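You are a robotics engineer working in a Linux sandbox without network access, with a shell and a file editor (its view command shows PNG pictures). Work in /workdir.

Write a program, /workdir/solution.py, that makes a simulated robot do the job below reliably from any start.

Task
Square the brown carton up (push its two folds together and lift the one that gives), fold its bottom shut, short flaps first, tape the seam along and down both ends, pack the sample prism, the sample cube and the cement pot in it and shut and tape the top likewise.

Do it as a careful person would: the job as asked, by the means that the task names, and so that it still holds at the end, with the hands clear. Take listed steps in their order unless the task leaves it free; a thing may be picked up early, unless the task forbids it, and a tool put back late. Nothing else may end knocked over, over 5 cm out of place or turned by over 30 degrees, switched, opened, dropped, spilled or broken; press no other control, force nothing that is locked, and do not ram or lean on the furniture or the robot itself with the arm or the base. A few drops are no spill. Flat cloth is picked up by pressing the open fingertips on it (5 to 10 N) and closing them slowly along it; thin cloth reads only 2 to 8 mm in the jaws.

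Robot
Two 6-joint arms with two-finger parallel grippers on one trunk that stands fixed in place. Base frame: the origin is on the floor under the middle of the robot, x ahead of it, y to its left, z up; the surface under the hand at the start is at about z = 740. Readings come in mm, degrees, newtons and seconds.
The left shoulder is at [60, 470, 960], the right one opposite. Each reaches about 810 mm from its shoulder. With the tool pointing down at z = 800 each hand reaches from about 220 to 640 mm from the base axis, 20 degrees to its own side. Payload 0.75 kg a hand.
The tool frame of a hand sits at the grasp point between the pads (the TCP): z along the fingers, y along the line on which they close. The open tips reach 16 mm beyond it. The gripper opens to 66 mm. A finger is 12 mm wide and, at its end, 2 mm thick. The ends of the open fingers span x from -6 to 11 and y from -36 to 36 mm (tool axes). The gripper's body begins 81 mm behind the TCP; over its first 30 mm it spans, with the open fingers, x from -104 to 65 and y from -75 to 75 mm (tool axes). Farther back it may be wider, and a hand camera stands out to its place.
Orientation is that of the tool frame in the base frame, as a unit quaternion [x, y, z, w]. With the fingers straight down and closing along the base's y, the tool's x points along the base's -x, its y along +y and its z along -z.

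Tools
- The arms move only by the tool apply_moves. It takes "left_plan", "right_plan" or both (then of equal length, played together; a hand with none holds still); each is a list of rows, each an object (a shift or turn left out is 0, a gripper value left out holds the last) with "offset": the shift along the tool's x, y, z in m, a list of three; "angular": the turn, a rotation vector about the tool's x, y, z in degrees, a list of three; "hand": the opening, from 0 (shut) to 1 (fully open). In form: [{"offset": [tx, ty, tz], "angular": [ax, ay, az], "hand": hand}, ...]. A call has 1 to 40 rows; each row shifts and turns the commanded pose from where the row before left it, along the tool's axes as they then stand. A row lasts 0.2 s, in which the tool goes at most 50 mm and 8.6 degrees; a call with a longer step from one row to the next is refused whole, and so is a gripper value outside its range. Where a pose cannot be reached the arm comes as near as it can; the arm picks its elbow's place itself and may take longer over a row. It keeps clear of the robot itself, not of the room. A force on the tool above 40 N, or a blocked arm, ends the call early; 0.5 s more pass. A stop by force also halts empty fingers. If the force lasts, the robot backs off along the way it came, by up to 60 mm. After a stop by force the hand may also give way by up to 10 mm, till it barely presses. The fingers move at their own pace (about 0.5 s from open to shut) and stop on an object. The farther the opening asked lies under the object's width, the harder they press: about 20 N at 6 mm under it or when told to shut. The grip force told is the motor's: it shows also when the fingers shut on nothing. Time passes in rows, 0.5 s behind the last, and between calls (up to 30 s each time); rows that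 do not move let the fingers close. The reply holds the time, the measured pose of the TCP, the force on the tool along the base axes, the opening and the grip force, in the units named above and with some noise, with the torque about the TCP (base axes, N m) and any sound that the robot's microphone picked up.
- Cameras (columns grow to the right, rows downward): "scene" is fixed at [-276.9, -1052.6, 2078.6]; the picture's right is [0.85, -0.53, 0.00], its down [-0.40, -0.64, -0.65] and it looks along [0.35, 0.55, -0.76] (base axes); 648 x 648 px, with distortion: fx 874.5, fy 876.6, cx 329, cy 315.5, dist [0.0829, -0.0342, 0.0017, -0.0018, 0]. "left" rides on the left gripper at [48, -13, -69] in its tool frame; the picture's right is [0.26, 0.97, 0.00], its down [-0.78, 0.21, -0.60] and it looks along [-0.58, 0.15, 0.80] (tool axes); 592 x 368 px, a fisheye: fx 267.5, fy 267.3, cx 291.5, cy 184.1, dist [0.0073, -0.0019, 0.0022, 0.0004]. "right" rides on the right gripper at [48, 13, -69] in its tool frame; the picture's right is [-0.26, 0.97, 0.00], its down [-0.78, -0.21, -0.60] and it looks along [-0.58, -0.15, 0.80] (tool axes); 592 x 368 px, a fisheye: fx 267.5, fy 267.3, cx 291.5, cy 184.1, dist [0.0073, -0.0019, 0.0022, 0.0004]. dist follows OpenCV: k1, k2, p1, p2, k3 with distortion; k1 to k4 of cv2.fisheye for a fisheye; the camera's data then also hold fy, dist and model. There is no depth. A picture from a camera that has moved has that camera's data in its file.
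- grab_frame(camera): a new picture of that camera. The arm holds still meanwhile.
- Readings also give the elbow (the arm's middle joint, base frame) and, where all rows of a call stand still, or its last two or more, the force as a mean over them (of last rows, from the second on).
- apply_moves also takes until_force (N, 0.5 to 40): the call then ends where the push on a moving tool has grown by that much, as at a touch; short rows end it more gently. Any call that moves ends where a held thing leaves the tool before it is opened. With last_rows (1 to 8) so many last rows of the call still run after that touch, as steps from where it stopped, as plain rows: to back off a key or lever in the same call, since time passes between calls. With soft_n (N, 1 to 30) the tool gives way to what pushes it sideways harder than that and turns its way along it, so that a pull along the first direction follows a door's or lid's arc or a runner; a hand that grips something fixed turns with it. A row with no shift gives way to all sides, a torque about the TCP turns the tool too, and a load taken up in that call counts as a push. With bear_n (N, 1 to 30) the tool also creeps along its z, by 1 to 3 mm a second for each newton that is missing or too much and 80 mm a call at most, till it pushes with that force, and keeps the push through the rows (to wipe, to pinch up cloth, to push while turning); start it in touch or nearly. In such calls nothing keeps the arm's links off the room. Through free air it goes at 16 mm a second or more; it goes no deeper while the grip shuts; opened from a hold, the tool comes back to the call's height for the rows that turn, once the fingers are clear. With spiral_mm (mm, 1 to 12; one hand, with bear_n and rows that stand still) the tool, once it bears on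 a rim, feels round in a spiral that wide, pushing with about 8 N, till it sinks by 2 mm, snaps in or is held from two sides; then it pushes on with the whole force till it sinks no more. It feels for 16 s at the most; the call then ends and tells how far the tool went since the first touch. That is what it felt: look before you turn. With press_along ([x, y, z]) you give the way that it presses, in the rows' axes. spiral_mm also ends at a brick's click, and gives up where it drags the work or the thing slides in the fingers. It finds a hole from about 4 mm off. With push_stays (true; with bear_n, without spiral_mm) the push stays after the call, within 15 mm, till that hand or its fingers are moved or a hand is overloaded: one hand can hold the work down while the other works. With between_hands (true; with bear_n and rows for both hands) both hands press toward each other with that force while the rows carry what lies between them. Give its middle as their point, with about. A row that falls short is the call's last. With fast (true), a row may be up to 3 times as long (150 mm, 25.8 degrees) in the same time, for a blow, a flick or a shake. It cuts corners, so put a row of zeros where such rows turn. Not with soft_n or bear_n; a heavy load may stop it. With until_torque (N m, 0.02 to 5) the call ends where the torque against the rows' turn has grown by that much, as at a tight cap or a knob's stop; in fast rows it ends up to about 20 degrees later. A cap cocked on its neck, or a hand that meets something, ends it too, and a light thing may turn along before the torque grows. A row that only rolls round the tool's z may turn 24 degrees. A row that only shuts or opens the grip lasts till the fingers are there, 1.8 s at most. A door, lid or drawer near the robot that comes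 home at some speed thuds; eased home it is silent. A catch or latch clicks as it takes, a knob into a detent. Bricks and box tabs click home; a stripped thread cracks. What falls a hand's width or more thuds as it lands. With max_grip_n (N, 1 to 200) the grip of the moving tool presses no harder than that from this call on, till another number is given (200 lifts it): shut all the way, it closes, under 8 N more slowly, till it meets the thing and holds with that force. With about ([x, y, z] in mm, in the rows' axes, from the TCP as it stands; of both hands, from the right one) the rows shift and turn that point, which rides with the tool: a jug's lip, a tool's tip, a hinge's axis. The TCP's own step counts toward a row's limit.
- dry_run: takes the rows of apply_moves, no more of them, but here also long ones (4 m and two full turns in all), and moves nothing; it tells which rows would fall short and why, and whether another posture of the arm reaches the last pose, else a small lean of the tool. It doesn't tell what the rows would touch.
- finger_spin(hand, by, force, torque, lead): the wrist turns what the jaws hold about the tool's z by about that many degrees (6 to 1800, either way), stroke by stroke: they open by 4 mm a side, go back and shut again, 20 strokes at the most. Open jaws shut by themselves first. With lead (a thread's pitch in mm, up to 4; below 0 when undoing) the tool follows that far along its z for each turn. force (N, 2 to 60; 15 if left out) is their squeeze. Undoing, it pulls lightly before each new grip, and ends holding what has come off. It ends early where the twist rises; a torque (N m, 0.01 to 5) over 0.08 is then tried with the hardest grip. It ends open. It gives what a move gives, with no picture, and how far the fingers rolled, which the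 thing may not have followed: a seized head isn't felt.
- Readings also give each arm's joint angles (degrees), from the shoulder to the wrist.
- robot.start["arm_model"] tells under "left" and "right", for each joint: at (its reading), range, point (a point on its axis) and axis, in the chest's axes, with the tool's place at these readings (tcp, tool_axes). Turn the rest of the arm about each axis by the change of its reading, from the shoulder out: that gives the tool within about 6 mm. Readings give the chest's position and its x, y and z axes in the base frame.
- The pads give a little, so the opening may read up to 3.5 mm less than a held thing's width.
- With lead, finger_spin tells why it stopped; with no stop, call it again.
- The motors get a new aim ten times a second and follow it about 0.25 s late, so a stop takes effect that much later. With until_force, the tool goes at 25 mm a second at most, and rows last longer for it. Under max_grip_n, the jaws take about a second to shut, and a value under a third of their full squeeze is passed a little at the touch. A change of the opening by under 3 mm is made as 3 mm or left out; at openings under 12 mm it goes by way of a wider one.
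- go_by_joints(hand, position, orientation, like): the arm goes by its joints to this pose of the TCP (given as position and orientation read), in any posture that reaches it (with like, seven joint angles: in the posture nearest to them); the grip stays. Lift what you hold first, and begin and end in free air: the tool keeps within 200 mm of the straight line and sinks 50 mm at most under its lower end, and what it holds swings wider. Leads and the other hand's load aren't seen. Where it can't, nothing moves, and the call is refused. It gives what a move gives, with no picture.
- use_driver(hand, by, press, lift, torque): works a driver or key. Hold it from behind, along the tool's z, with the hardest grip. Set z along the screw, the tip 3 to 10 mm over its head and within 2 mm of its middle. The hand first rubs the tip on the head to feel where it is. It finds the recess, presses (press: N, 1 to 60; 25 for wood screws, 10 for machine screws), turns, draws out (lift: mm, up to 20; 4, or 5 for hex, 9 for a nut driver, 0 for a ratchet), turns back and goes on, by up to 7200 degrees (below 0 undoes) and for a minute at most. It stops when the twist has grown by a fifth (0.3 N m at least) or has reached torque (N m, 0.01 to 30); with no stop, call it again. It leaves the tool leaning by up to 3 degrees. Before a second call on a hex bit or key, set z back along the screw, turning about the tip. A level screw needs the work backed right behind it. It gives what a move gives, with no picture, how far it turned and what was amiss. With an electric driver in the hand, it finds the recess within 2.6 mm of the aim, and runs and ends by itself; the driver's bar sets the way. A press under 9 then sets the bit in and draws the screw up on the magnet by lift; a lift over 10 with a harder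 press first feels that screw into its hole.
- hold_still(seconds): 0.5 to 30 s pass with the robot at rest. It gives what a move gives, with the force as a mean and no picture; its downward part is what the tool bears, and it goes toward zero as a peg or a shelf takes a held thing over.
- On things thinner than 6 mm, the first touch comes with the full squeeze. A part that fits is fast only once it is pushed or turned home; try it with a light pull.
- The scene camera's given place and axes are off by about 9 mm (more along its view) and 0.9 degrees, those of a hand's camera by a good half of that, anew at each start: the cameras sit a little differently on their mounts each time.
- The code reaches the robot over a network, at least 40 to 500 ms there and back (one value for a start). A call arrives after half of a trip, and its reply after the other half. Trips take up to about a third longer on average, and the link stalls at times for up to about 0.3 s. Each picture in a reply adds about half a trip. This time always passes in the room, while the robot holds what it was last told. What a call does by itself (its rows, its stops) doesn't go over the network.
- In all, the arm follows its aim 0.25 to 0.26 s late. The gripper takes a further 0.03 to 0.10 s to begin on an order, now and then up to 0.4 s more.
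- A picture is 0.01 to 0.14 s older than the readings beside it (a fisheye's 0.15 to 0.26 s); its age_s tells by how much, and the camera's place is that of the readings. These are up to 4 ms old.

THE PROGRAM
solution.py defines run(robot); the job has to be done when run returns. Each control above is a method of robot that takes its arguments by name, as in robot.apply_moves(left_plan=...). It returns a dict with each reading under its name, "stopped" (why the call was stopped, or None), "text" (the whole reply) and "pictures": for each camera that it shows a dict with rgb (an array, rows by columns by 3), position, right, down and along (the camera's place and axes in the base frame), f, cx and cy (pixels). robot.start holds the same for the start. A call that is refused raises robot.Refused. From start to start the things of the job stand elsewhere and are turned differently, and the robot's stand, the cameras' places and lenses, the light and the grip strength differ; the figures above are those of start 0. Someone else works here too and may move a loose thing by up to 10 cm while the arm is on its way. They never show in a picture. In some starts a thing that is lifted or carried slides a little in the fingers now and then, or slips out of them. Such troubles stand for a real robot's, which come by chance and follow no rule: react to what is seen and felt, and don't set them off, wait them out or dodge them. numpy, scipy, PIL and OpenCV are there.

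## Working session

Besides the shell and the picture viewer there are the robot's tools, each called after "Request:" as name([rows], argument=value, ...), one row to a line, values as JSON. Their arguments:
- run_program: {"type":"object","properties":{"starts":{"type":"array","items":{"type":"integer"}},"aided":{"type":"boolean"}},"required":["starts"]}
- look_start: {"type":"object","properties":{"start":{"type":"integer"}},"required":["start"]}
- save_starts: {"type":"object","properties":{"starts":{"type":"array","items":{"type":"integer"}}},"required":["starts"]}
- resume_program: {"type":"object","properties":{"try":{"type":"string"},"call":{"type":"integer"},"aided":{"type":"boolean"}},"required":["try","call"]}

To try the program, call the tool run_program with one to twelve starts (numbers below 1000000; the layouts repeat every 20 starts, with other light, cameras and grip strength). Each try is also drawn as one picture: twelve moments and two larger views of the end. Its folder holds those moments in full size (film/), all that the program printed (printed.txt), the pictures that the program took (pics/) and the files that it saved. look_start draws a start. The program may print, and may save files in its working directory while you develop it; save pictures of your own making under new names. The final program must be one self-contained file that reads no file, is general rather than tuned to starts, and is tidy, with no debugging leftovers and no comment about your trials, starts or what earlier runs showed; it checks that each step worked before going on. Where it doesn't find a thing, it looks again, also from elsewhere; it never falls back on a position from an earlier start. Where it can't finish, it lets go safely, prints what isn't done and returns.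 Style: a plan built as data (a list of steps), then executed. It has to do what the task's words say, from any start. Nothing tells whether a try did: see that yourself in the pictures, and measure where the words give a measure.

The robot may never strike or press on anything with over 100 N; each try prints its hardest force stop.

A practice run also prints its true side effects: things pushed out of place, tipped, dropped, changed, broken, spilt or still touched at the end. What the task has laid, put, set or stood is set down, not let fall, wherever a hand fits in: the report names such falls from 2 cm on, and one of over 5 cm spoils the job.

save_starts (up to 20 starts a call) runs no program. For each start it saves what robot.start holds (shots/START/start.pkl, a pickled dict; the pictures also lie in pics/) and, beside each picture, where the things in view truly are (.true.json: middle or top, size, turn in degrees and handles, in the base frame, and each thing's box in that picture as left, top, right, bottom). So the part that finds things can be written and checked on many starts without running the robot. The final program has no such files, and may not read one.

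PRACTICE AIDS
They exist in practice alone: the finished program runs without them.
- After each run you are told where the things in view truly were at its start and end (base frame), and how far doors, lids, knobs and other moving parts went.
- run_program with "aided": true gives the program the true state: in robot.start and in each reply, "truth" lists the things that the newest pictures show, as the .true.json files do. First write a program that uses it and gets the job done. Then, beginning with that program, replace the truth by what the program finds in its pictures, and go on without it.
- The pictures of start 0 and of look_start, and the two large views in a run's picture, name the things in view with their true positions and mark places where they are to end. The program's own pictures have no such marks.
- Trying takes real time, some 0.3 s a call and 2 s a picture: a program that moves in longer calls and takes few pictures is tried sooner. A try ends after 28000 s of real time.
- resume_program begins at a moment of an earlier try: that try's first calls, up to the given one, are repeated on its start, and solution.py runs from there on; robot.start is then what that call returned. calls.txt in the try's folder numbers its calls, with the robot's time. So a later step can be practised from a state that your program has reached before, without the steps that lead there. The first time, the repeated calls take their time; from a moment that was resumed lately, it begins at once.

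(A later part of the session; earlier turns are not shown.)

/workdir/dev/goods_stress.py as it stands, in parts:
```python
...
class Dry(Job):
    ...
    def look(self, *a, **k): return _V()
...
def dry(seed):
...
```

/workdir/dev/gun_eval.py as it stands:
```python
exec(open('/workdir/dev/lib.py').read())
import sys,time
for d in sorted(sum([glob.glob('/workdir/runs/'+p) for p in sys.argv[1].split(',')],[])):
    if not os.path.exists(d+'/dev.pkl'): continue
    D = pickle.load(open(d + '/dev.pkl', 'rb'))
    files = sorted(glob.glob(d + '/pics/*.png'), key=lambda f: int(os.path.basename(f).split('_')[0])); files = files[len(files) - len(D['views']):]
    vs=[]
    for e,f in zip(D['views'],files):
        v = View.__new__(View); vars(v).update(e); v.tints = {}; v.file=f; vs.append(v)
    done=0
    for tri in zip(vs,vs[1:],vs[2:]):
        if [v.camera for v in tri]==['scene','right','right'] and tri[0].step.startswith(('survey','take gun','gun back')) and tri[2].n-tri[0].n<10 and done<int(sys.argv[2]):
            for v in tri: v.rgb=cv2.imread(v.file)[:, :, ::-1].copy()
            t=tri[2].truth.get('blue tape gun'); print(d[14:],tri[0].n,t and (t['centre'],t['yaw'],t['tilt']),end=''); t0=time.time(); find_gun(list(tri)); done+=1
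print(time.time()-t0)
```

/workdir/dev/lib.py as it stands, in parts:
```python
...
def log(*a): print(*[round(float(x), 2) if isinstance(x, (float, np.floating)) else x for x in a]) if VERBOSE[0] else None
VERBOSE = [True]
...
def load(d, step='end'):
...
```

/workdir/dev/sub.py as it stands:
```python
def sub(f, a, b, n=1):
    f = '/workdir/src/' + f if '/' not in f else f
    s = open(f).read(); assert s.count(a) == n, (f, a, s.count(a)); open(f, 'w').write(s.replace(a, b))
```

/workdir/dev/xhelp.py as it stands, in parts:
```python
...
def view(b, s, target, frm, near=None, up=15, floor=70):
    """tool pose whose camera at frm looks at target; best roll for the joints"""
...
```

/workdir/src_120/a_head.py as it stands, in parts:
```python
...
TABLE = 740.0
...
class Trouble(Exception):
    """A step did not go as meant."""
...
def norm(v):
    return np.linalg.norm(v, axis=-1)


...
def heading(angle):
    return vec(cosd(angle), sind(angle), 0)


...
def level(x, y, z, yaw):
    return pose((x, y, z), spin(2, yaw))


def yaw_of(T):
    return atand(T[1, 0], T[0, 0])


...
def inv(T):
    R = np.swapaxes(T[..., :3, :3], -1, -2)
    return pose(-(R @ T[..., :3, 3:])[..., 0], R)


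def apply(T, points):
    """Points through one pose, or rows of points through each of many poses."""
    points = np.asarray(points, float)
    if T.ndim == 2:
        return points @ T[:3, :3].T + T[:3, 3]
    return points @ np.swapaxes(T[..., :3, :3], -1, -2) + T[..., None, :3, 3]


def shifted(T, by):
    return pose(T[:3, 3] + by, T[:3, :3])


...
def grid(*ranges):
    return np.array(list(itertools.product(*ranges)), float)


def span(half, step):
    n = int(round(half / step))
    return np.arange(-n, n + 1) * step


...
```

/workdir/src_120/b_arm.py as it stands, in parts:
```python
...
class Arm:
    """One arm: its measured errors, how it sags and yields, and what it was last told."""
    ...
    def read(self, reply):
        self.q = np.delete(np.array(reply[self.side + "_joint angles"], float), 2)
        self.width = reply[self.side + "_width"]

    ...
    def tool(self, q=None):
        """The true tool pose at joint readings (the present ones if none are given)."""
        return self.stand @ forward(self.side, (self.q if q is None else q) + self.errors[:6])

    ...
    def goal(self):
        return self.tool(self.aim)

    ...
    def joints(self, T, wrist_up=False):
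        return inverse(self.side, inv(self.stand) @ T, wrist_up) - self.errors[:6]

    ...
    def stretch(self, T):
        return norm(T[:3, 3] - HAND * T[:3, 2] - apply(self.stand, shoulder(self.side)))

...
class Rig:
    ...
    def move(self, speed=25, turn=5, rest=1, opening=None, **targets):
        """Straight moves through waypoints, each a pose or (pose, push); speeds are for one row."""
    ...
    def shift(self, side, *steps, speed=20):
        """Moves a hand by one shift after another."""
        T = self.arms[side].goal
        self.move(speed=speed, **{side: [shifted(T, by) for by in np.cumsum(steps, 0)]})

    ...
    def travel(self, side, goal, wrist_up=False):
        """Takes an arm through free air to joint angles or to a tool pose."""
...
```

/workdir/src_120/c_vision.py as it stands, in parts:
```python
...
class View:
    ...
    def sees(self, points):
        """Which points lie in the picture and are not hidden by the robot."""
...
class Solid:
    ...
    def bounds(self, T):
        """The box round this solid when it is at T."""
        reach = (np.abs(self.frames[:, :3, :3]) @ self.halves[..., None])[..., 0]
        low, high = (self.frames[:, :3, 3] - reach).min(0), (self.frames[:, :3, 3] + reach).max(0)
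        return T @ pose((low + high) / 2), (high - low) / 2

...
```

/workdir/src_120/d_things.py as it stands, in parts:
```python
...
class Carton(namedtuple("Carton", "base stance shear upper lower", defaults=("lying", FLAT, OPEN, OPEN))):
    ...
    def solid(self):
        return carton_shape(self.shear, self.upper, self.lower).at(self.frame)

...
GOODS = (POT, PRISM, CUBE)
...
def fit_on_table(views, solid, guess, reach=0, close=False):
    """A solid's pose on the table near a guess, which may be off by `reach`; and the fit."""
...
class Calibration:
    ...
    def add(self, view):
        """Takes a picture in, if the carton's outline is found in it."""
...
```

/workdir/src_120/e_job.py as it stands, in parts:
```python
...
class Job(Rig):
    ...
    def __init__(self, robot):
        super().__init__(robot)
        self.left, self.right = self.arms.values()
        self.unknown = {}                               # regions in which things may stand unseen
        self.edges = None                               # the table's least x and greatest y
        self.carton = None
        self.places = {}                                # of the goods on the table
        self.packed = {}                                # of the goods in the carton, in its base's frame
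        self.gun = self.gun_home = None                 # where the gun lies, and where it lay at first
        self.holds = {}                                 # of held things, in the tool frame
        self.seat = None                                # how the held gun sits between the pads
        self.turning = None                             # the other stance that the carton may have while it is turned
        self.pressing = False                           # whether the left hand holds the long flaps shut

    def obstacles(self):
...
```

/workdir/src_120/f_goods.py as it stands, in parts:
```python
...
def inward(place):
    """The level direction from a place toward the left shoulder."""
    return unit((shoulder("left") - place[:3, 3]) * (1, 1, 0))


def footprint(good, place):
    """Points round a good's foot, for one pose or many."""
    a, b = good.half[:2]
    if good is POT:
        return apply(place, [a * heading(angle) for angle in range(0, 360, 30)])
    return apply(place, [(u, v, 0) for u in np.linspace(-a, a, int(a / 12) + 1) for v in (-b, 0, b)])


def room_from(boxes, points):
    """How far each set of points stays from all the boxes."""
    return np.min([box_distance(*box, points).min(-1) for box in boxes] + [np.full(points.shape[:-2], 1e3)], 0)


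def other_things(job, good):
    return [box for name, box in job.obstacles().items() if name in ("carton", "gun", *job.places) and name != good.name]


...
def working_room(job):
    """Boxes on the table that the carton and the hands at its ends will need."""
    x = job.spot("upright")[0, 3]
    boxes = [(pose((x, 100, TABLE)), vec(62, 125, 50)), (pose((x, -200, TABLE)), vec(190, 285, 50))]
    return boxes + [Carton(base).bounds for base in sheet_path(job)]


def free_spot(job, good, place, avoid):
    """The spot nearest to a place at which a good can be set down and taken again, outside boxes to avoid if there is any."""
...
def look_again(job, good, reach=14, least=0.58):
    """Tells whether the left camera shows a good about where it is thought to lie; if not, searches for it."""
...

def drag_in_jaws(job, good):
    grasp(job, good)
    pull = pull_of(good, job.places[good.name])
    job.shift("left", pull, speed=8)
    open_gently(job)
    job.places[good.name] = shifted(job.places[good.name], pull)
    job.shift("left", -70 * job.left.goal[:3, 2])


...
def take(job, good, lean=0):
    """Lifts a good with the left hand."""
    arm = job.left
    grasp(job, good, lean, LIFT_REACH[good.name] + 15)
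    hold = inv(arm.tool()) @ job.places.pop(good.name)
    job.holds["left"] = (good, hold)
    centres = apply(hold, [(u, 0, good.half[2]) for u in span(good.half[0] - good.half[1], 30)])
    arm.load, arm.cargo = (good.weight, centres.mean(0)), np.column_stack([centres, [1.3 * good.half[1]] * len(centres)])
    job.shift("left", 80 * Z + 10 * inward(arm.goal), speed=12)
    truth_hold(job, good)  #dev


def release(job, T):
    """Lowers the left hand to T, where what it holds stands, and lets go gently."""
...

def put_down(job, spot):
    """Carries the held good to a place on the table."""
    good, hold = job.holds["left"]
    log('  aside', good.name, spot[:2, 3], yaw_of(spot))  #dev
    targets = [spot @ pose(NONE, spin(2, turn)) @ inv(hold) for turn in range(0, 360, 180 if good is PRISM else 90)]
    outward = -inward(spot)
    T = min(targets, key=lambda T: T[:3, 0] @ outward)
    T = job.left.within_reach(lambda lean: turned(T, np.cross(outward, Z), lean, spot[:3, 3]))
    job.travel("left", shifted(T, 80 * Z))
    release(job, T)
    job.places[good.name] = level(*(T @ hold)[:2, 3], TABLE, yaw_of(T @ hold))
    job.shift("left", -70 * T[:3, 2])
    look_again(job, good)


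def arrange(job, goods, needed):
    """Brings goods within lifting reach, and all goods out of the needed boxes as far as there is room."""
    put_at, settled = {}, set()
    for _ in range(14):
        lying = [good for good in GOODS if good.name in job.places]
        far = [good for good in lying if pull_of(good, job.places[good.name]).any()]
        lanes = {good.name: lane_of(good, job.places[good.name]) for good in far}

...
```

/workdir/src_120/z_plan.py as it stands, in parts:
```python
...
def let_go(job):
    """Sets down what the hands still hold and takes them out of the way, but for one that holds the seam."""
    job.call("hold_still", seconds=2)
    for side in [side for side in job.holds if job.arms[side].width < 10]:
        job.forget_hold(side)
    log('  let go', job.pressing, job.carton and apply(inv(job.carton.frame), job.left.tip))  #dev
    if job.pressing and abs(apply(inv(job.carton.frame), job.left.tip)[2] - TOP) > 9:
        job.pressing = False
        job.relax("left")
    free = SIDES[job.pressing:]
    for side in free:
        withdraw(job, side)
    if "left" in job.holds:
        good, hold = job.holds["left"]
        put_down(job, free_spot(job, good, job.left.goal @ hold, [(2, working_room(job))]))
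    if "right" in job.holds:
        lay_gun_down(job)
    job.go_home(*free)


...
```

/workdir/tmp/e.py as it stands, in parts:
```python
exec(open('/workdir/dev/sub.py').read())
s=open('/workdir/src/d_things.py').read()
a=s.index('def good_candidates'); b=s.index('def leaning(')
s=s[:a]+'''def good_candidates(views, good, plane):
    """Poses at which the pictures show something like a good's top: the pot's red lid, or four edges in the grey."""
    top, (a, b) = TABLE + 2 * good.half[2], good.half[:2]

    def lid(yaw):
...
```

```bash
cd /workdir; grep -n "def settle" -A32 src/b_arm.py; grep -n "    def move" -A62 src/b_arm.py; grep -n "def shift" -A12 src/b_arm.py
```

```text
299:    def settle(self, side, T, push=NONE, axes=(1, 1, 1)):
300-        """Brings a hand in free air onto a pose by its readings; gives the trim that this took."""
301-        trim = NONE
302-        for _ in range(4):
303-            self.move(speed=8, rest=2, **{side: (shifted(T, trim), push)})
304-            miss = (T[:3, 3] - self.arms[side].tool()[:3, 3]) * axes
305-            if norm(miss) < 0.8 or norm(miss) > 12:
306-                break
307-            trim = trim + 0.8 * miss
308-        return trim
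309-
310-    def feel(self, side, T, push=NONE):
311-        """Lowers a hand in small steps onto what it should meet at pose T; gives by how much higher it meets it."""
312-        arm, lags = self.arms[side], []
313-        for above in range(10, -11, -2):
314-            self.move(speed=12, rest=2, **{side: (shifted(T, above * Z), push)})
315-            lags.append(arm.tool()[2, 3] - arm.goal[2, 3])
316-            if lags[-1] - min(lags) > 3:
317-                break
318-        log('  feel', side, np.round(lags, 1), arm.tool()[2, 3] - T[2, 3])  #dev
319-        return arm.tool()[2, 3] - T[2, 3]
320-
321-    def grip(self, side, opening, force=200):
322-        arm = self.arms[side]
323-        self.play({side: [(arm.aim, arm.push)] * (6 if force < 200 else 3)}, {side: opening}, max_grip_n=force)
324-        return arm.width
325-
326-    def rooms(self, side, q, ignore=()):
327-        """The distances of the arm at joints q (rows of them) from the other arm and from each obstacle."""
328-        centres, radii = self.arms[side].balls(q)
329-        other = self.arms[SIDES[side == "left"]]
330-        there, sizes = other.balls(other.q)
331-        rooms = [(norm(centres[..., None, :] - there) - sizes).min(-1) - 10]
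275:    def move(self, speed=25, turn=5, rest=1, opening=None, **targets):
276-        """Straight moves through waypoints, each a pose or (pose, push); speeds are for one row."""
277-        legs = {side: [w if isinstance(w, tuple) else (w, NONE) for w in (way if isinstance(way, list) else [way])]
278-                for side, way in targets.items()}
279-        paths = {side: [(self.arms[side].aim, self.arms[side].push)] for side in legs}
280-        for k in range(max(map(len, legs.values()))):
281-            starts = {side: (self.arms[side].tool(path[-1][0]), path[-1][1]) for side, path in paths.items()}
282-            ends = {side: way[min(k, len(way) - 1)] for side, way in legs.items()}
283-            rows = 1
284-            for side in legs:
285-                distance, angle = gap(starts[side][0], ends[side][0])
286-                strain = norm(ends[side][1] - starts[side][1])
287-                rows = max(rows, int(np.ceil(max((distance + strain) / speed, (distance + 7 * strain) / 36, angle / turn))))
288-            for side, path in paths.items():
289-                (A, f), (B, g) = starts[side], ends[side]
290-                for t in np.arange(1, rows + 1) / rows:
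291-                    path.append((self.arms[side].nearest_joints(blend(A, B, t), path[-1][0]), f + t * (g - f)))
292-        self.play({side: path[1:] + path[-1:] * rest for side, path in paths.items()}, dict.fromkeys(legs, opening))
293-
294-    def shift(self, side, *steps, speed=20):
295-        """Moves a hand by one shift after another."""
296-        T = self.arms[side].goal
297-        self.move(speed=speed, **{side: [shifted(T, by) for by in np.cumsum(steps, 0)]})
298-
299-    def settle(self, side, T, push=NONE, axes=(1, 1, 1)):
300-        """Brings a hand in free air onto a pose by its readings; gives the trim that this took."""
301-        trim = NONE
302-        for _ in range(4):
303-            self.move(speed=8, rest=2, **{side: (shifted(T, trim), push)})
304-            miss = (T[:3, 3] - self.arms[side].tool()[:3, 3]) * axes
305-            if norm(miss) < 0.8 or norm(miss) > 12:
306-                break
307-            trim = trim + 0.8 * miss
308-        return trim
309-
310-    def feel(self, side, T, push=NONE):
311-        """Lowers a hand in small steps onto what it should meet at pose T; gives by how much higher it meets it."""
312-        arm, lags = self.arms[side], []
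313-        for above in range(10, -11, -2):
314-            self.move(speed=12, rest=2, **{side: (shifted(T, above * Z), push)})
315-            lags.append(arm.tool()[2, 3] - arm.goal[2, 3])
316-            if lags[-1] - min(lags) > 3:
317-                break
318-        log('  feel', side, np.round(lags, 1), arm.tool()[2, 3] - T[2, 3])  #dev
319-        return arm.tool()[2, 3] - T[2, 3]
320-
321-    def grip(self, side, opening, force=200):
322-        arm = self.arms[side]
323-        self.play({side: [(arm.aim, arm.push)] * (6 if force < 200 else 3)}, {side: opening}, max_grip_n=force)
324-        return arm.width
325-
326-    def rooms(self, side, q, ignore=()):
327-        """The distances of the arm at joints q (rows of them) from the other arm and from each obstacle."""
328-        centres, radii = self.arms[side].balls(q)
329-        other = self.arms[SIDES[side == "left"]]
330-        there, sizes = other.balls(other.q)
331-        rooms = [(norm(centres[..., None, :] - there) - sizes).min(-1) - 10]
332-        rooms += [box_distance(*box, centres) for name, box in self.obstacles().items() if name not in ignore]
333-        return np.nan_to_num(np.stack(rooms, -1) - radii[:, None], nan=-1e3).min(-2)
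334-
335-    def clearance(self, side, q, ignore=()):
336-        return self.rooms(side, q, ignore).min(-1)
337-
294:    def shift(self, side, *steps, speed=20):
295-        """Moves a hand by one shift after another."""
296-        T = self.arms[side].goal
297-        self.move(speed=speed, **{side: [shifted(T, by) for by in np.cumsum(steps, 0)]})
298-
299-    def settle(self, side, T, push=NONE, axes=(1, 1, 1)):
300-        """Brings a hand in free air onto a pose by its readings; gives the trim that this took."""
301-        trim = NONE
302-        for _ in range(4):
303-            self.move(speed=8, rest=2, **{side: (shifted(T, trim), push)})
304-            miss = (T[:3, 3] - self.arms[side].tool()[:3, 3]) * axes
305-            if norm(miss) < 0.8 or norm(miss) > 12:
306-                break
```

```bash
cd /workdir; ls runs | grep '^120'; grep -v '^  truth\|^   shown' runs/120_start99/printed.txt | cut -c1-220 | head -120
```

```text
120_start79
120_start81
120_start86
120_start87
120_start88
120_start89
120_start90
120_start92
120_start93
120_start94
120_start95
120_start99
make room: left hand out of reach, approached as far as the arm can: row 1 (row 1: the arm can't take that pose from this posture
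make room: stopped in row 9 (left hand): the force on the tool passed its limit at 44 N (the readings are from after the stop)
make room: stopped in row 8 (left hand): the force on the tool passed its limit at 43 N (the readings are from after the stop)
make room: stopped in row 10 (left hand): the force on the tool passed its limit at 43 N (the readings are from after the stop)
make room: stopped in row 10 (left hand): the force on the tool passed its limit at 42 N (the readings are from after the stop)
make room: left hand out of reach, approached as far as the arm can: row 1 (row 1: the arm can't take that pose from this posture
make room: left hand out of reach, approached as far as the arm can: row 1 (row 1: the arm can't take that pose from this posture
make room: stopped in row 3 (left hand): the force on the tool passed its limit at 47 N (the readings are from after the stop)
not done: make room; open; square; stand; centre bottom; shut bottom; take gun; tape bottom; gun back; check bottom; turn upright; centre top; pack prism; pack cube; pack pot; shut top; take gun again; tape top; gun back
```

```bash
cd /workdir; ls runs/120_start99; grep -n -i "aside\|TROUBLE\|let go\|truth\|hold" runs/120_start99/log.txt | cut -c1-200 | sed -n 1,60p; cat dev/goods_stress.py
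```

```text
calls.txt
dev.pkl
film
film.png
log.txt
pics
printed.txt
solution.py
31:[169]   aside cement pot [450. 130.] -41.08
38:[210]   aside sample prism [460. 220.] -32.01
40:[216] TROUBLE left hand out of reach, approached as far as the arm can: row 1 (row 1: the arm can't take that pose from this posture
42:[217]   let go False [-504.03   42.19   60.46]
43:[220]   aside sample prism [480. 220.] -30.76
45:[223] TROUBLE stopped in row 9 (left hand): the force on the tool passed its limit at 44 N (the readings are from after the stop)
47:[224]   let go False [-503.87   78.21   40.67]
48:[227]   aside sample prism [490. 210.] -16.16
50:[230] TROUBLE stopped in row 8 (left hand): the force on the tool passed its limit at 43 N (the readings are from after the stop)
52:[231]   let go False [-494.57   76.96   32.81]
53:[234]   aside sample prism [490. 210.] -16.16
55:[237] TROUBLE stopped in row 10 (left hand): the force on the tool passed its limit at 43 N (the readings are from after the stop)
57:[238]   let go False [-494.12   77.47   31.31]
58:[241]   aside sample prism [490. 210.] -16.16
60:[244] TROUBLE stopped in row 10 (left hand): the force on the tool passed its limit at 42 N (the readings are from after the stop)
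62:[245]   let go False [-493.73   77.52   30.66]
63:[248]   aside sample prism [490. 210.] -16.16
65:[254] TROUBLE left hand out of reach, approached as far as the arm can: row 1 (row 1: the arm can't take that pose from this posture
67:[255]   let go False [-495.15   40.24   36.83]
68:[258]   aside sample prism [490. 210.] -16.16
70:[264] TROUBLE left hand out of reach, approached as far as the arm can: row 1 (row 1: the arm can't take that pose from this posture
72:[265]   let go False [-498.     37.52   37.13]
73:[269]   aside sample prism [490. 210.] -16.16
75:[275] TROUBLE stopped in row 3 (left hand): the force on the tool passed its limit at 47 N (the readings are from after the stop)
76:[276]   let go False [-498.93   35.08   40.39]
77:[280]   aside sample prism [490. 210.] -16.16
"""goods_stress.py N [p] : kinematic stress of the goods steps with random errors and shoves"""
import sys, os
os.environ['OMP_NUM_THREADS']='1'
exec(open('/workdir/dev/lib.py').read())
VERBOSE[0] = '-v' in sys.argv
KNOWN = pickle.load(open('/workdir/dev/known.pkl', 'rb'))
class _F: share = 1; count = 99
class _V:
    def sees(self, p): return np.ones(len(p), bool)
    def project(self, p): return p[:, :2]
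    def sample(self, name, uv): return np.full(len(uv), 1.0 * (name == 'red'))
class Dry(Job):
    def call(self, control, **a):
        self.n += 1
        for s, arm in self.arms.items():
            for r in a.get(s + '_plan', []):
                if 'hand' in r: arm.width = max(66 * r['hand'], self.thick.get(s, 0) if r['hand'] == 0 else 0)
            arm.q = arm.aim.copy()
        return dict(stopped=None)
    def look(self, *a, **k): return _V()
    def measure_carton(self, *h, **k): return [_V()] * 3
    def find_goods(self, goods):
        for g in goods:
            if g.name not in self.places: self.places[g.name] = self.lost[g.name]
def fit_on_table(views, solid, guess, reach=0, close=False): return guess, _F
def truth_hold(*a): pass
def truth_place(*a): pass
def shove(job, good):
    rng = job.rng; P = job.places[good.name]
    for _ in range(200):
        Q = level(*(P[:2, 3] + rng.uniform(30, 100) * heading(rng.uniform(0, 360))[:2]), TABLE, yaw_of(P) + rng.uniform(-25, 25))
        pts = footprint(good, Q)
        if room_from(other_things(job, good), pts) > 10 and pts[:, 0].min() > job.edges[0] and pts[:, 1].max() < job.edges[1] and reach_of(Q) < MAXREACH:
            job.places[good.name] = Q; job.acts.append(f"shove {good.name.split()[1]} {np.round(Q[:2, 3]).astype(int)} {yaw_of(Q):.0f} r{reach_of(Q):.0f}"); return True
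def look_again(job, good, reach=0, least=0):
    job.thick['left'] = 2 * good.half[1] - 2
    if job.shoves and job.rng.random() < 0.22:
        job.shoves -= 1
        return not shove(job, good)
    return True
for f in ('drag_in_jaws', 'drag_by_top', 'put_down'):
    def wrapf(f=f, o=globals()[f]):
        def w(job, good, *a):
            g = job.holds['left'][0] if f == 'put_down' else good
            job.acts.append(f[-4:] + '?'); o(job, good, *a); job.acts[-1:] = [f"{f[-4:]} {g.name.split()[1]} {np.round(job.places[g.name][:2, 3]).astype(int)}"]
        globals()[f] = w
    wrapf()
MAXREACH = 800
def dry(seed):
    s = seed % 20; job = Dry(NoRobot); job.n = 0; job.thick = {}; job.rng = rng = np.random.default_rng(seed); job.acts = []; job.shoves = 3; job.lost = {}
    for a in job.arms.values():
        a.set_errors(rng.uniform(-1, 1, 18) * vec(2, 1, 1, 6, 2, 2, 4, 4, 4, .5, .5, .5, 5, 3, 7, .5, .5, .3)); a.q = HOME.copy(); a.let_be()
    P = lambda t: level(*(vec(*t[0][:2]) + rng.normal(0, 2, 2)), TABLE, t[1] + rng.normal(0, 1)); k = KNOWN[s]
    job.carton = Carton(P(k['brown carton'])); job.gun = job.gun_home = P(k['blue tape gun']); job.edges = k.get('edges', (230, 330))
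    job.places = {g.name: P(k[g.name]) for g in GOODS}; job.margin = 18
    far = apply(job.carton.base, grid((-120, 290), (142,), (0,)))[:, 0].max()
    job.unknown = {"beyond": (pose((far + 300, -250, 870)), vec(300, 350, 140))}
    said = []
    for step in [p for p in PLAN if p.name == 'make room' or p.name.startswith('pack')]:
        if step.name == 'pack prism':
            job.carton = Carton(nudged(job.spot('upright'), rng.uniform(-1, 1, 3) * (14, 14, 4)), 'upright', 88.0, OPEN, OPEN + 90)
        for t in range(5):
            try:
                if t: let_go(job)
                step.action(job, *step.arguments); break
            except Trouble as e:
                said.append(f'{step.name}: {e}')
                if VERBOSE[0]: traceback.print_exc()
        else:
            print(seed, s, 'FAIL', said[-2:], *job.acts[-6:], flush=True); return
    said = [x for x in said if 'too far out' not in x]
    if said or len(job.acts) > 17 or VERBOSE[0]: print(seed, s, 'ok', said, len(job.acts), *job.acts[:4 if not VERBOSE[0] else 99], flush=True)
for seed in eval(sys.argv[1]): dry(seed)
```

```bash
cd /workdir; cat tmp/t.py; grep -n "^PRISM\|^CUBE\|^POT\|^GOODS\|^Good" -A1 src/d_things.py | head -30; grep -n "def fit_on_table" -A22 src/d_things.py; grep -n "^def fit" -A48 src/c_vision.py
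```

```text
exec(open('/workdir/dev/lib.py').read())
VERBOSE[0]=False
rng=np.random.default_rng(0); rows=[]
for d in sorted(glob.glob('/workdir/runs/118_*'))+sorted(glob.glob('/workdir/runs/120_*')):
    job,views=load(d)
    scene=[v for v in views if v.camera=='scene' and v.step=='survey'][0]
    for v in [v for v in views if v.step=='make room' and v.camera=='left' and 800<v.tools['left'][2,3]<900]+[scene]:
        for g in GOODS:
            t=v.truth.get(g.name)
            if not t or t['time']!=v.n or t['tilt'] not in (0,90,180): continue
            P=level(*t['centre'][:2],TABLE,t['yaw'])
            dist=norm(P[:2,3]-v.tools['left'][:2,3])
            if v is not scene and not 60<dist<220: continue
            _,f=fit_on_table([v],g.solid,P,14,close=True)
            Q=shifted(P,rng.uniform(50,100)*heading(rng.uniform(0,360)))
            _,h=fit_on_table([v],g.solid,Q,14,close=True)
            rows.append((v is scene,GOODS.index(g),f.count,f.share,h.count,h.share))
R=np.array(rows,float); np.set_printoptions(suppress=True,precision=2,linewidth=200)
for s in (0,1):
  for g in range(3):
    r=R[(R[:,0]==s)&(R[:,1]==g)]; a=r[r[:,2]>=14]; b=r[r[:,4]>=14]
    print('scene' if s else 'left',GOODS[g].name,len(r),len(a),'there',np.percentile(a[:,3],[0,5,20,50]),'gone',np.percentile(b[:,5],[50,80,95,100]))
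106:Good = namedtuple("Good", "name half weight solid")
107:PRISM = Good("sample prism", vec(80, 20, 20), 5.5, block((0, 0, 20), (80, 20, 20), "grey"))
108:CUBE = Good("sample cube", vec(25, 25, 25), 2.7, block((0, 0, 25), (25, 25, 25), "grey"))
109:POT = Good("cement pot", vec(27, 27, 23), 1.0, drum((0, 0, 43), 26.2, 2.9, "red") + drum((0, 0, 19), 25.5, 19, "", 4))
110:GOODS = (POT, PRISM, CUBE)
111-
128:def fit_on_table(views, solid, guess, reach=0, close=False):
129-    """A solid's pose on the table near a guess, which may be off by `reach`; and the fit."""
130-    if reach:
131-        moves = table_moves(guess, reach, reach / 7, 10, 2.5)
132-        guess = moves[sweep(views, solid.at(guess), moves, reach / 7)] @ guess
133-    reaches, step, slack = ((5, 3, 2), 4, 1) if close else ((7, 4, 3), 6, 0)
134-    found = fit(views, lambda x: solid.at(nudged(guess, x)), (8, 8, 8), reaches, step, slack)
135-    return nudged(guess, found.x), found
136-
137-
138-def good_candidates(views, good, plane):
139-    """Poses at which the pictures show something like a good's top: the pot's red lid, or four edges in the grey."""
140-    top, (a, b) = TABLE + 2 * good.half[2], good.half[:2]
141-
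142-    def lid(yaw):
143-        red = plane.votes(views, "red", top, 0.08)
144-        return plane.respond(red, yaw, 45, lambda u, v: contrast(np.hypot(u, v) < 25, np.hypot(u, v) < 42))
145-
146-    def side(yaw, distance, half_length):
147-        across, along = (np.abs(slopes @ heading(angle)[:2]) for angle in (yaw, yaw + 90))
148-        edges = (np.clip(across - along, 0, 0.02).sum(0) / (shown.sum(0) + 0.5)).astype(np.float32)
149-        return plane.respond(edges, yaw, a + 20, lambda u, v: evenly(rectangle(u - distance, v, 2.5, half_length - 2)))
150-
215:def fit(views, shape, sigma, reaches=(9, 6, 4, 3), step=8, slack=0):
216-    """The parameters x that lay shape(x) on the pictures' edges, and the share of its outline that then fits.
217-
218-    In close pictures, `slack` millimetres count as one pixel."""
219-    x, sigma = np.zeros(len(sigma)), np.asarray(sigma, float)
220-    centres = shape(x).frames[:, :3, 3]
221-    scales = [np.clip(slack * view.focal[0] / np.percentile(norm(centres - view.T[:3, 3]), 25), 1, 3) for view in views]
222-
223-    def misses(x):
224-        solid = shape(x)
225-        return np.concatenate([((view.project(solid.points(m.box, m.local)) - m.uv) * m.normal).sum(1) / scale
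226-                               for view, m, scale in zip(views, matches, scales)])
227-
228-    for reach in reaches:
229-        matches, sought = zip(*(match_edges(view, shape(x), round(reach * scale), step) for view, scale in zip(views, scales)))
230-        x = robust_fit(misses, x, sigma, max(1.0, reach / 3))
231-    count = int((np.abs(misses(x)) < 1.6).sum())
232-    return Fit(x, count / max(sum(sought), 1), count, matches)
233-
234-
235-def merit(found, least):
236-    """By how many outline points a fit is better than one of the least share that counts."""
237-    return found.count * (1 - least / max(found.share, 0.01))
238-
239-
240-class TopView:
241-    """Pictures laid flat on a level plane: rows run along x, columns along y."""
242-
243-    def __init__(self, x_range, y_range, cell):
244-        self.cell, self.xs, self.ys = cell, np.arange(*x_range, cell), np.arange(*y_range, cell)
245-
246-    def lay(self, view, name, z):
247-        """A tint on the plane at height z, and where the view really shows that plane."""
248-        points = np.stack(np.meshgrid(self.xs, self.ys, [z], indexing="ij"), -1)[:, :, 0]
249-        uv = view.project(points)
250-        coarse = view.sees(points[::3, ::3]).repeat(3, 0).repeat(3, 1)[:len(self.xs), :len(self.ys)]
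251-        return view.sample(name, uv), coarse & view.framed(uv) & (view.sample("light", uv) > 0.25)
252-
253-    def votes(self, views, name, z, threshold):
254-        """From -1 to 1: how surely the plane at z has a tint above a threshold."""
255-        total, weight = 0, 0
256-        for view in views:
257-            tint, shown = self.lay(view, name, z)
258-            total, weight = total + shown * np.clip((tint - threshold) / 0.04, -1, 1), weight + shown
259-        return (total / (weight + 0.5)).astype(np.float32)
260-
261-    def median(self, views, name, z):
262-        """A tint on the plane at z, less each view's own median, as most views show it; 0 where none does."""
263-        layers = [np.ma.array(tint, mask=~shown) for tint, shown in (self.lay(view, name, z) for view in views)]
```

```bash
cd /workdir; cat > tmp/t.py <<'EOF'
exec(open('/workdir/dev/lib.py').read())
VERBOSE[0]=False
rng=np.random.default_rng(0); rows=[]
def sought(v,g,P): return int(v.sees(apply(P, grid(span(0.9,0.3),span(0.9,0.3),(2,))*g.half)).mean()*100)
for d in sorted(glob.glob('/workdir/runs/118_*'))+sorted(glob.glob('/workdir/runs/120_*')):
    job,views=load(d)
    scene=[v for v in views if v.camera=='scene' and v.step=='survey'][0]
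    for v in [v for v in views if v.step=='make room' and v.camera=='left' and 800<v.tools['left'][2,3]<900]+[scene]:
        for g in GOODS:
            t=v.truth.get(g.name)
            if not t or t['time']!=v.n or t['tilt'] not in (0,90,180): continue
            P=level(*t['centre'][:2],TABLE,t['yaw'])
            dist=norm(P[:2,3]-v.tools['left'][:2,3])
            if v is not scene and not 60<dist<220: continue
            _,f=fit_on_table([v],g.solid,P,14,close=True)
            Q=shifted(P,rng.uniform(50,100)*heading(rng.uniform(0,360)))
            _,h=fit_on_table([v],g.solid,Q,14,close=True)
            rows.append((v is scene,GOODS.index(g),sought(v,g,P),f.share,sought(v,g,Q),h.share))
R=np.array(rows,float); np.set_printoptions(suppress=True,precision=2,linewidth=200)
for s in (0,1):
  for g in range(3):
    r=R[(R[:,0]==s)&(R[:,1]==g)]; a=r[r[:,2]>=60]; b=r[r[:,4]>=60]
    if len(a) and len(b): print('scene' if s else 'left',GOODS[g].name,len(r),len(a),'there',np.percentile(a[:,3],[0,5,20,50]),'gone',np.percentile(b[:,5],[50,80,95,100]))
EOF
timeout 550 python3 tmp/t.py
```

```text
left cement pot 109 26 there [0.97 0.97 1.   1.  ] gone [0.   0.   0.04 0.17]
left sample prism 94 44 there [0.56 0.71 0.84 0.9 ] gone [0.29 0.39 0.63 0.72]
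left sample cube 102 34 there [0.68 0.71 0.74 0.79] gone [0.25 0.34 0.44 0.51]
scene cement pot 19 12 there [1. 1. 1. 1.] gone [0.   0.   0.02 0.04]
scene sample prism 20 13 there [0.82 0.83 0.85 0.9 ] gone [0.47 0.58 0.73 0.86]
scene sample cube 20 14 there [0.66 0.66 0.74 0.85] gone [0.39 0.44 0.47 0.47]
```

```bash
cd /workdir; grep -n "def sees" -A26 src/c_vision.py; grep -n "    def look" -A22 src/b_arm.py | head -60; grep -n "def balls" -A16 src/b_arm.py; grep -n "unknown" src/*.py | cut -c1-140
```

```text
79:    def sees(self, points):
80-        """Which points lie in the picture and are not hidden by the robot."""
81-        offset, balls = points - self.T[:3, 3], self.hiding[:, :3] - self.T[:3, 3]
82-        depth = unit(offset) @ balls.T
83-        hidden = ((balls ** 2).sum(1) - depth ** 2 < self.hiding[:, 3] ** 2) & (depth > 0) & (depth < norm(offset)[..., None] + 5)
84-        hidden, eye = hidden.any(-1), self.T[:3, 3]
85-        for z in (PLATFORM_TOP, PLATFORM_TOP - 55):
86-            crossing = eye + offset * ((z - eye[2]) / np.minimum(offset[..., 2:], -1e-6))
87-            hidden |= (points[..., 2] < z) & (crossing[..., 0] < PLATFORM_FRONT) & (np.abs(crossing[..., 1]) < 640)
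88-        return self.framed(self.project(points)) & ~hidden
89-
90-
91-class Solid:
92-    """A thing's shape as tinted boxes."""
93-
94-    def __init__(self, frames, halves, tints):
95-        self.frames, self.halves, self.tints = np.array(frames), np.array(halves, float), np.array(tints)
96-
97-    def __add__(self, other):
98-        return Solid([*self.frames, *other.frames], [*self.halves, *other.halves], [*self.tints, *other.tints])
99-
100-    def at(self, T):
101-        return Solid(T @ self.frames, self.halves, self.tints)
102-
103-    def bounds(self, T):
104-        """The box round this solid when it is at T."""
105-        reach = (np.abs(self.frames[:, :3, :3]) @ self.halves[..., None])[..., 0]
410:    def look(self, camera, cargo=True):
411-        """A new picture, with the camera's true pose and the parts of the robot that may hide things."""
412-        if camera in SIDES:
413-            self.call("hold_still", seconds=0.5)
414-        view = View(self.call("grab_frame", camera=camera)["pictures"][camera])
415-        hiding = [arm.bulk(cargo) for arm in self.arms.values()]
416-        if camera in SIDES:
417-            arm = self.arms[camera]
418-            view.q, view.T = arm.q, arm.tool() @ arm.mount
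419-            hiding[SIDES.index(camera)] = hiding[SIDES.index(camera)][:2 * len(FINGER_BALLS) + len(arm.cargo) * cargo]
420-        else:
421-            view.given, view.T = view.T, view.T @ self.scene_shift
422-        view.camera, view.hiding = camera, np.vstack(hiding)
423-        if camera not in self.gains:
424-            self.gains[camera] = view.table_gains()
425-        view.gains = self.gains[camera]
426-        keep_view(self, view)  #dev
427-        return view
428-
429-    def viewpoints(self, side, target, places, room=30):
430-        """Joint angles, and for each its place's number, that put the hand's camera at places, facing a target."""
431-        arm = self.arms[side]
432-        along = unit(target - places)
--
456:    def look_at(self, side, target, wish):
457-        self.face(side, target, wish)
458-        return self.look(side)
459-
460-
175:    def balls(self, q, cargo=True):
176-        """Centres and radii of balls that cover fingers, hand, held thing and forearm at joints q."""
177-        local = np.vstack([self.finger_balls()] + [self.cargo] * cargo + [HAND_BALLS])
178-        T, elbow, wrist, _ = chain(self.side, q + self.errors[:6])
179-        forearm = np.stack([wrist + t * (elbow - wrist) for t in (0.2, 0.4, 0.6, 0.8, 1)], -2)
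180-        centres = np.concatenate([apply(T, local[:, :3]), forearm], -2)
181-        return apply(self.stand, centres), np.r_[local[:, 3], [36] * 5]
182-
183-    def bulk(self, cargo):
184-        """Balls (x, y, z, radius) that cover the whole arm as it stands, the fingers first."""
185-        _, elbow, wrist, _ = chain(self.side, self.q + self.errors[:6])
186-        centres = np.vstack([np.linspace(shoulder(self.side), elbow, 7), np.linspace(elbow, wrist, 7)[1:3]])
187-        upper = np.column_stack([apply(self.stand, centres), (65, 60, 55, 55, 55, 65, 65, 55, 45)])
188-        return np.vstack([np.column_stack(self.balls(self.q, cargo)), upper])
189-
190-
191-class Rig:
src/e_job.py:17:        self.unknown = {}                               # regions in which things may stand unseen
src/e_job.py:29:        boxes = {**super().obstacles(), **self.unknown}
src/e_job.py:66:        self.unknown["low"] = (pose((500, 0, TABLE)), vec(500, 900, 60))
src/e_job.py:79:                del self.unknown["low"]
src/e_job.py:161:    job.unknown["beyond"] = (pose((650, 0, 870)), vec(200, 900, 140))
src/e_job.py:171:    job.unknown = {"beyond": (pose((far + 300, -250, 870)), vec(300, 350, 140)), "low": (pose((500, 0, TABLE)), vec(500, 90
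```

```bash
cd /workdir; cat > tmp/ed.py <<'EOF'
exec(open('/workdir/dev/sub.py').read())
F='src/f_goods.py'
sub(F,'''    return [box for name, box in job.obstacles().items() if name in ("carton", "gun", *job.places) and name != good.name]
''','''    names = {"carton", "gun", *job.places} - {good.name}
    return [box for name, box in job.obstacles().items() if name in names] + job.barred
''')
sub(F,'''    job.places[good.name] = shifted(job.places[good.name], pull)
    job.shift("left", -70 * job.left.goal[:3, 2])
''','''    job.places[good.name] = shifted(job.places[good.name], pull)
    back_off(job)
''')
sub(F,'''def drag_in_jaws(job, good):
''','''def back_off(job):
    back = -job.left.goal[:3, 2]
    job.shift("left", 40 * back, 30 * back + 15 * inward(job.left.goal), speed=14)


def drag_in_jaws(job, good):
''')
sub(F,'''    hold = inv(arm.tool()) @ job.places.pop(good.name)
''','''    job.taken_from = job.places.pop(good.name)
    hold = inv(arm.tool()) @ job.taken_from
''')
sub(F,'''def put_down(job, spot):
''','''def missed_in(view, good, place):
    """Whether a picture that should show a good at a place does not."""
    top = apply(place, grid(span(0.9, 0.3), span(0.9, 0.3), (2,)) * good.half)
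    return view.sees(top).mean() > 0.6 and fit_on_table([view], good.solid, place, 14, close=True)[1].share < 0.5


def lower_over(job, spot, T):
    """Takes the held good down toward a spot, looking and feeling whether another one has been moved there."""
    arm, good, lags = job.left, job.holds["left"][0], []
    near = [other for other in GOODS if other.name in job.places
            and room_from([other.solid.bounds(job.places[other.name])], footprint(good, spot)) < 105]
    views = [job.look(camera) for camera in ("scene", "left")] if near else []
    for other in near:
        log('   neighbour', other.name, [missed_in(view, other, job.places[other.name]) for view in views])  #dev
        if other.name not in job.doubted and any(missed_in(view, other, job.places[other.name]) for view in views):
            job.doubted.add(other.name)
            del job.places[other.name]
            raise Trouble(f"the {other.name} is not where it was")
    for above in (62, 50, 38, 26):
        job.move(speed=12, rest=2, left=shifted(T, above * Z))
        lags.append(arm.tool()[2, 3] - arm.goal[2, 3])
        log('   lag', above, lags[-1])  #dev
        if lags[-1] - lags[0] > 8:
            job.barred.append(good.solid.bounds(spot))
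            for other in near:
                del job.places[other.name]
            raise Trouble(f"something stands where the {good.name} is to be set down")


def put_down(job, spot):
''')
sub(F,'''    job.travel("left", shifted(T, 80 * Z))
    release(job, T)
    job.places[good.name] = level(*(T @ hold)[:2, 3], TABLE, yaw_of(T @ hold))
    job.shift("left", -70 * T[:3, 2])
    look_again(job, good)
''','''    job.travel("left", shifted(T, 80 * Z))
    lower_over(job, spot, T)
    release(job, T)
    job.places[good.name], job.barred = level(*(T @ hold)[:2, 3], TABLE, yaw_of(T @ hold)), []
    back_off(job)
    look_again(job, good)


def put_back(job):
    """Sets the held good down where it was taken from or, if that place is no longer free, near it."""
    good, spot = job.holds["left"][0], job.taken_from
    free = room_from(other_things(job, good), footprint(good, spot)) > 3
    put_down(job, spot if free else free_spot(job, good, spot, []))
''')
sub('src/z_plan.py','''        good, hold = job.holds["left"]
        put_down(job, free_spot(job, good, job.left.goal @ hold, [(2, working_room(job))]))
''','''        put_back(job)
''')
sub('src/e_job.py','''        self.packed = {}  ''','''        self.taken_from = None                          # the place of the good that was lifted last
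        self.barred = []                                # boxes in which the held good has met something
        self.doubted = set()                            # the goods that have once been missed at their places
        self.packed = {}  ''')
EOF
python3 tmp/ed.py; sed -i 's/^def truth_hold(\*a): pass/def truth_hold(*a): pass\ndef missed_in(*a): return False/' dev/goods_stress.py; dev/build; cat dev/lib.py | head -20; time timeout 560 python3 dev/goods_stress.py "range(0,40)"
```

```text
"""exec this: the program's names, plus loaders for the views of a try"""
import glob, os, json, pickle
exec(''.join(open(f).read() for f in sorted(glob.glob('/workdir/src/[a-z]_*.py'))) + open('/workdir/dev/patch.py').read())
def log(*a): print(*[round(float(x), 2) if isinstance(x, (float, np.floating)) else x for x in a]) if VERBOSE[0] else None
VERBOSE = [True]
def folder(t, s=None): return glob.glob(f'/workdir/runs/{int(t):03d}_start{"*" if s is None else s}')[0]
class NoRobot:
    class Refused(Exception): pass
    start = pickle.load(open('/workdir/shots/0/start.pkl', 'rb'))
def load(d, step='end'):
    D = pickle.load(open(d + '/dev.pkl', 'rb')); job = Job(NoRobot)
    restore(job, pickle.loads([s for s in D['states'] if s[0].startswith(step)][-1][2]))
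    files = sorted(glob.glob(d + '/pics/*.png'), key=lambda f: int(os.path.basename(f).split('_')[0]))
    files = files[len(files) - len(D['views']):]; views = []
    for e, f in zip(D['views'], files):
        assert e['camera'] in os.path.basename(f), (e['camera'], f)
        v = View.__new__(View); vars(v).update(e); v.tints = {}; v.rgb = cv2.imread(f)[:, :, ::-1].copy(); views.append(v)
    return job, views
def draw(v, solid=None, matches=None, balls=False):
    im = v.rgb[:, :, ::-1].copy()
11 11 FAIL ['make room: the left arm cannot reach [656. 127. 823.]', 'make room: the left arm cannot reach [656. 127. 823.]'] shove pot [687 216] 46 r676 jaws pot [625 241] down pot [640 280] _top? _top? _top?
real	1m14.652s
user	1m12.767s
sys	0m1.251s
```

```bash
cd /workdir; timeout 500 python3 dev/goods_stress.py "[11]" -v 2>&1 | tail -30 | cut -c1-200; python3 - <<'EOF'
import pickle
K=pickle.load(open('/workdir/dev/known.pkl','rb'))
print({k:v for k,v in K[11].items()})
EOF
grep -n "def within_reach" -A22 src/b_arm.py
```

```text
    job.acts.append(f[-4:] + '?'); o(job, good, *a); job.acts[-1:] = [f"{f[-4:]} {g.name.split()[1]} {np.round(job.places[g.name][:2, 3]).astype(int)}"]
                                   ~^^^^^^^^^^^^^^^
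  File "<string>", line 1614, in drag_by_top
  File "<string>", line 465, in settle
  File "<string>", line 453, in move
  File "<string>", line 289, in nearest_joints
Trouble: the left arm cannot reach [656. 127. 823.]
  aside cement pot [610. 270.] -19.98
   neighbour sample prism [False, False]
   lag 62 0.0
   lag 50 0.0
   lag 38 0.0
   lag 26 0.0
  aside cement pot [630. 260.] -20.22
   neighbour sample prism [False, False]
   lag 62 0.0
   lag 50 0.0
   lag 38 0.0
   lag 26 0.0
  let go False [-392.43   69.11 -184.7 ]
  let go False [-489.46   78.67 -173.4 ]
  aside cement pot [640. 280.] -18.14
   neighbour sample prism [False, False]
   lag 62 0.0
   lag 50 0.0
   lag 38 0.0
   lag 26 0.0
  let go False [-392.43   69.11 -184.7 ]
  let go False [-392.43   69.11 -184.7 ]
11 11 FAIL ['make room: the left arm cannot reach [656. 127. 823.]', 'make room: the left arm cannot reach [656. 127. 823.]'] shove pot [687 216] 46 r676 jaws pot [625 241] down pot [640 280] _top? _t
{'brown carton': ([428.0, -152.0, 742.0], -99.0), 'sample prism': ([659.0, 99.0, 760.0], 51.0), 'sample cube': ([403.0, 93.0, 765.0], 10.0), 'cement pot': ([538.0, 189.0, 763.0], 44.0), 'blue tape gun': ([431.0, -580.0, 769.0], 10.0), 'edges': (260.0, 344.0), 'leaflet': ([791.0, -335.0, 873.0], -97.0)}
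133:    def within_reach(self, pose_at, lean=0):
134-        """pose_at(angle) for the least angle, from `lean` on, that brings the wrist within reach."""
135-        for angle in np.arange(lean, lean + 60, 0.5):
136-            T = pose_at(angle)
137-            if self.stretch(T) < REACH and self.joints(T)[1] < LIMITS[1, 1] - 3.5:
138-                return T
139-        raise Trouble(f"the {self.side} arm cannot reach that far")
140-
141-    def lead(self, q, push, way):
142-        """How far the command must lie beyond joint angles q to hold them and to push as asked."""
143-        T, elbow, wrist, axes = chain(self.side, q)
144-        pivots = np.array([shoulder(self.side)] * 2 + [elbow] + [wrist] * 3)
145-
146-        def lever(point):
147-            return np.cross(axes, point - pivots) / 1000
148-
149-        weight = -7.55 * lever(apply(T, (-10, 0, -112)))[:, 2] - 7.36 * lever((elbow + wrist) / 2)[:, 2] * (np.arange(6) < 3)
150-        torque = lever(apply(T, self.contact)) @ push + lever(apply(T, self.load[1]))[:, 2] * self.load[0]
151-        return torque / STIFFNESS - weight * SAG + 0.85 * way * (FRICTION + LOADED_FRICTION * np.abs(weight - torque))
152-
153-    def set_aim(self, q, push=NONE):
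154-        unrubbed = q + self.lead(q, push, 0)
155-        self.way = np.clip(self.way + np.clip((unrubbed - self.unrubbed) / 0.3, -0.7, 0.7), -1, 1)
```

```bash
cd /workdir; grep -n "def nearest_joints" -A16 src/b_arm.py; grep -n "def joints" -A12 src/b_arm.py; grep -n "def stretch" -A6 src/b_arm.py; grep -n "^LIMITS\|^REACH" src/*.py; sed 's/^for seed in eval.*//' dev/goods_stress.py > tmp/g.py; cat >> tmp/g.py <<'EOF'
_nj = Arm.nearest_joints
def nj(self, T, q):
    try: return _nj(self, T, q)
    except Trouble:
        print('from', np.round(q,1), 'T', np.round(T[:3,3]), np.round(T[:3,2],2), 'stretch', self.stretch(T), 'joints', np.round(self.joints(T),1), 'err', np.round(self.errors[:6],1)); raise
Arm.nearest_joints = nj
dry(11)
EOF
python3 tmp/g.py x 2>&1 | cut -c1-300 | tail -4
```

```text
123:    def nearest_joints(self, T, near):
124-        both = near + wrap(np.array([self.joints(T, up) for up in (False, True)]) - near)
125-        q = both[np.argmin(np.abs(both - near).sum(1))]
126-        if joint_margin(q) < 0.5 or np.abs(q - near).max() > 35:
127-            raise Trouble(f"the {self.side} arm cannot reach {np.round(T[:3, 3])}")
128-        return q
129-
130-    def stretch(self, T):
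131-        return norm(T[:3, 3] - HAND * T[:3, 2] - apply(self.stand, shoulder(self.side)))
132-
133-    def within_reach(self, pose_at, lean=0):
134-        """pose_at(angle) for the least angle, from `lean` on, that brings the wrist within reach."""
135-        for angle in np.arange(lean, lean + 60, 0.5):
136-            T = pose_at(angle)
137-            if self.stretch(T) < REACH and self.joints(T)[1] < LIMITS[1, 1] - 3.5:
138-                return T
139-        raise Trouble(f"the {self.side} arm cannot reach that far")
120:    def joints(self, T, wrist_up=False):
121-        return inverse(self.side, inv(self.stand) @ T, wrist_up) - self.errors[:6]
122-
123-    def nearest_joints(self, T, near):
124-        both = near + wrap(np.array([self.joints(T, up) for up in (False, True)]) - near)
125-        q = both[np.argmin(np.abs(both - near).sum(1))]
126-        if joint_margin(q) < 0.5 or np.abs(q - near).max() > 35:
127-            raise Trouble(f"the {self.side} arm cannot reach {np.round(T[:3, 3])}")
128-        return q
129-
130-    def stretch(self, T):
131-        return norm(T[:3, 3] - HAND * T[:3, 2] - apply(self.stand, shoulder(self.side)))
132-
130:    def stretch(self, T):
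131-        return norm(T[:3, 3] - HAND * T[:3, 2] - apply(self.stand, shoulder(self.side)))
132-
133-    def within_reach(self, pose_at, lean=0):
134-        """pose_at(angle) for the least angle, from `lean` on, that brings the wrist within reach."""
135-        for angle in np.arange(lean, lean + 60, 0.5):
136-            T = pose_at(angle)
src/b_arm.py:6:REACH = 594.0                                           # of the wrist, from the shoulder
src/b_arm.py:7:LIMITS = np.array([[-175, 175], [-104, 70], [2, 178], [-175, 175], [-105, 126], [-175, 175]], float)
from [  31.    50.6   74.   164.6    2.8 -160.8] T [650. 130. 839.] [ 0.72 -0.42 -0.55] stretch 516.3395888599889 joints [ 31.   49.2  74.1  97.    1.9 -93.2] err [-1.5 -0.   0.2 -5.7 -1.4  1.7]
from [  31.    48.3   77.4  173.8    3.8 -170. ] T [634. 139. 839.] [ 0.72 -0.42 -0.55] stretch 497.57350044961095 joints [  30.9   46.    80.6  177.     4.8 -173.2] err [-1.5 -0.   0.2 -5.7 -1.4  1.7]
from [  31.    50.6   74.   164.6    2.8 -160.8] T [656. 127. 823.] [ 0.72 -0.41 -0.56] stretch 524.6271644005792 joints [ 31.   52.2  71.1  51.7   2.1 -47.9] err [-1.5 -0.   0.2 -5.7 -1.4  1.7]
11 11 FAIL ['make room: the left arm cannot reach [656. 127. 823.]', 'make room: the left arm cannot reach [656. 127. 823.]'] shove pot [687 216] 46 r676 jaws pot [625 241] down pot [640 280] _top? _top? _top?
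```

```bash
cd /workdir; sed -i "s/\*job.acts\[-6:\], flush=True); return/*job.acts[-12:], flush=True); return/" tmp/g.py; python3 tmp/g.py x 2>&1 | cut -c1-500 | tail -1; git -C /workdir log --oneline 2>/dev/null | head -2
```

```text
11 11 FAIL ['make room: the left arm cannot reach [656. 127. 823.]', 'make room: the left arm cannot reach [656. 127. 823.]'] down? down pot [628 243] down pot [630 260] _top? shove prism [699 102] 68 r737 shove pot [687 216] 46 r676 jaws pot [625 241] down pot [640 280] _top? _top? _top?
```

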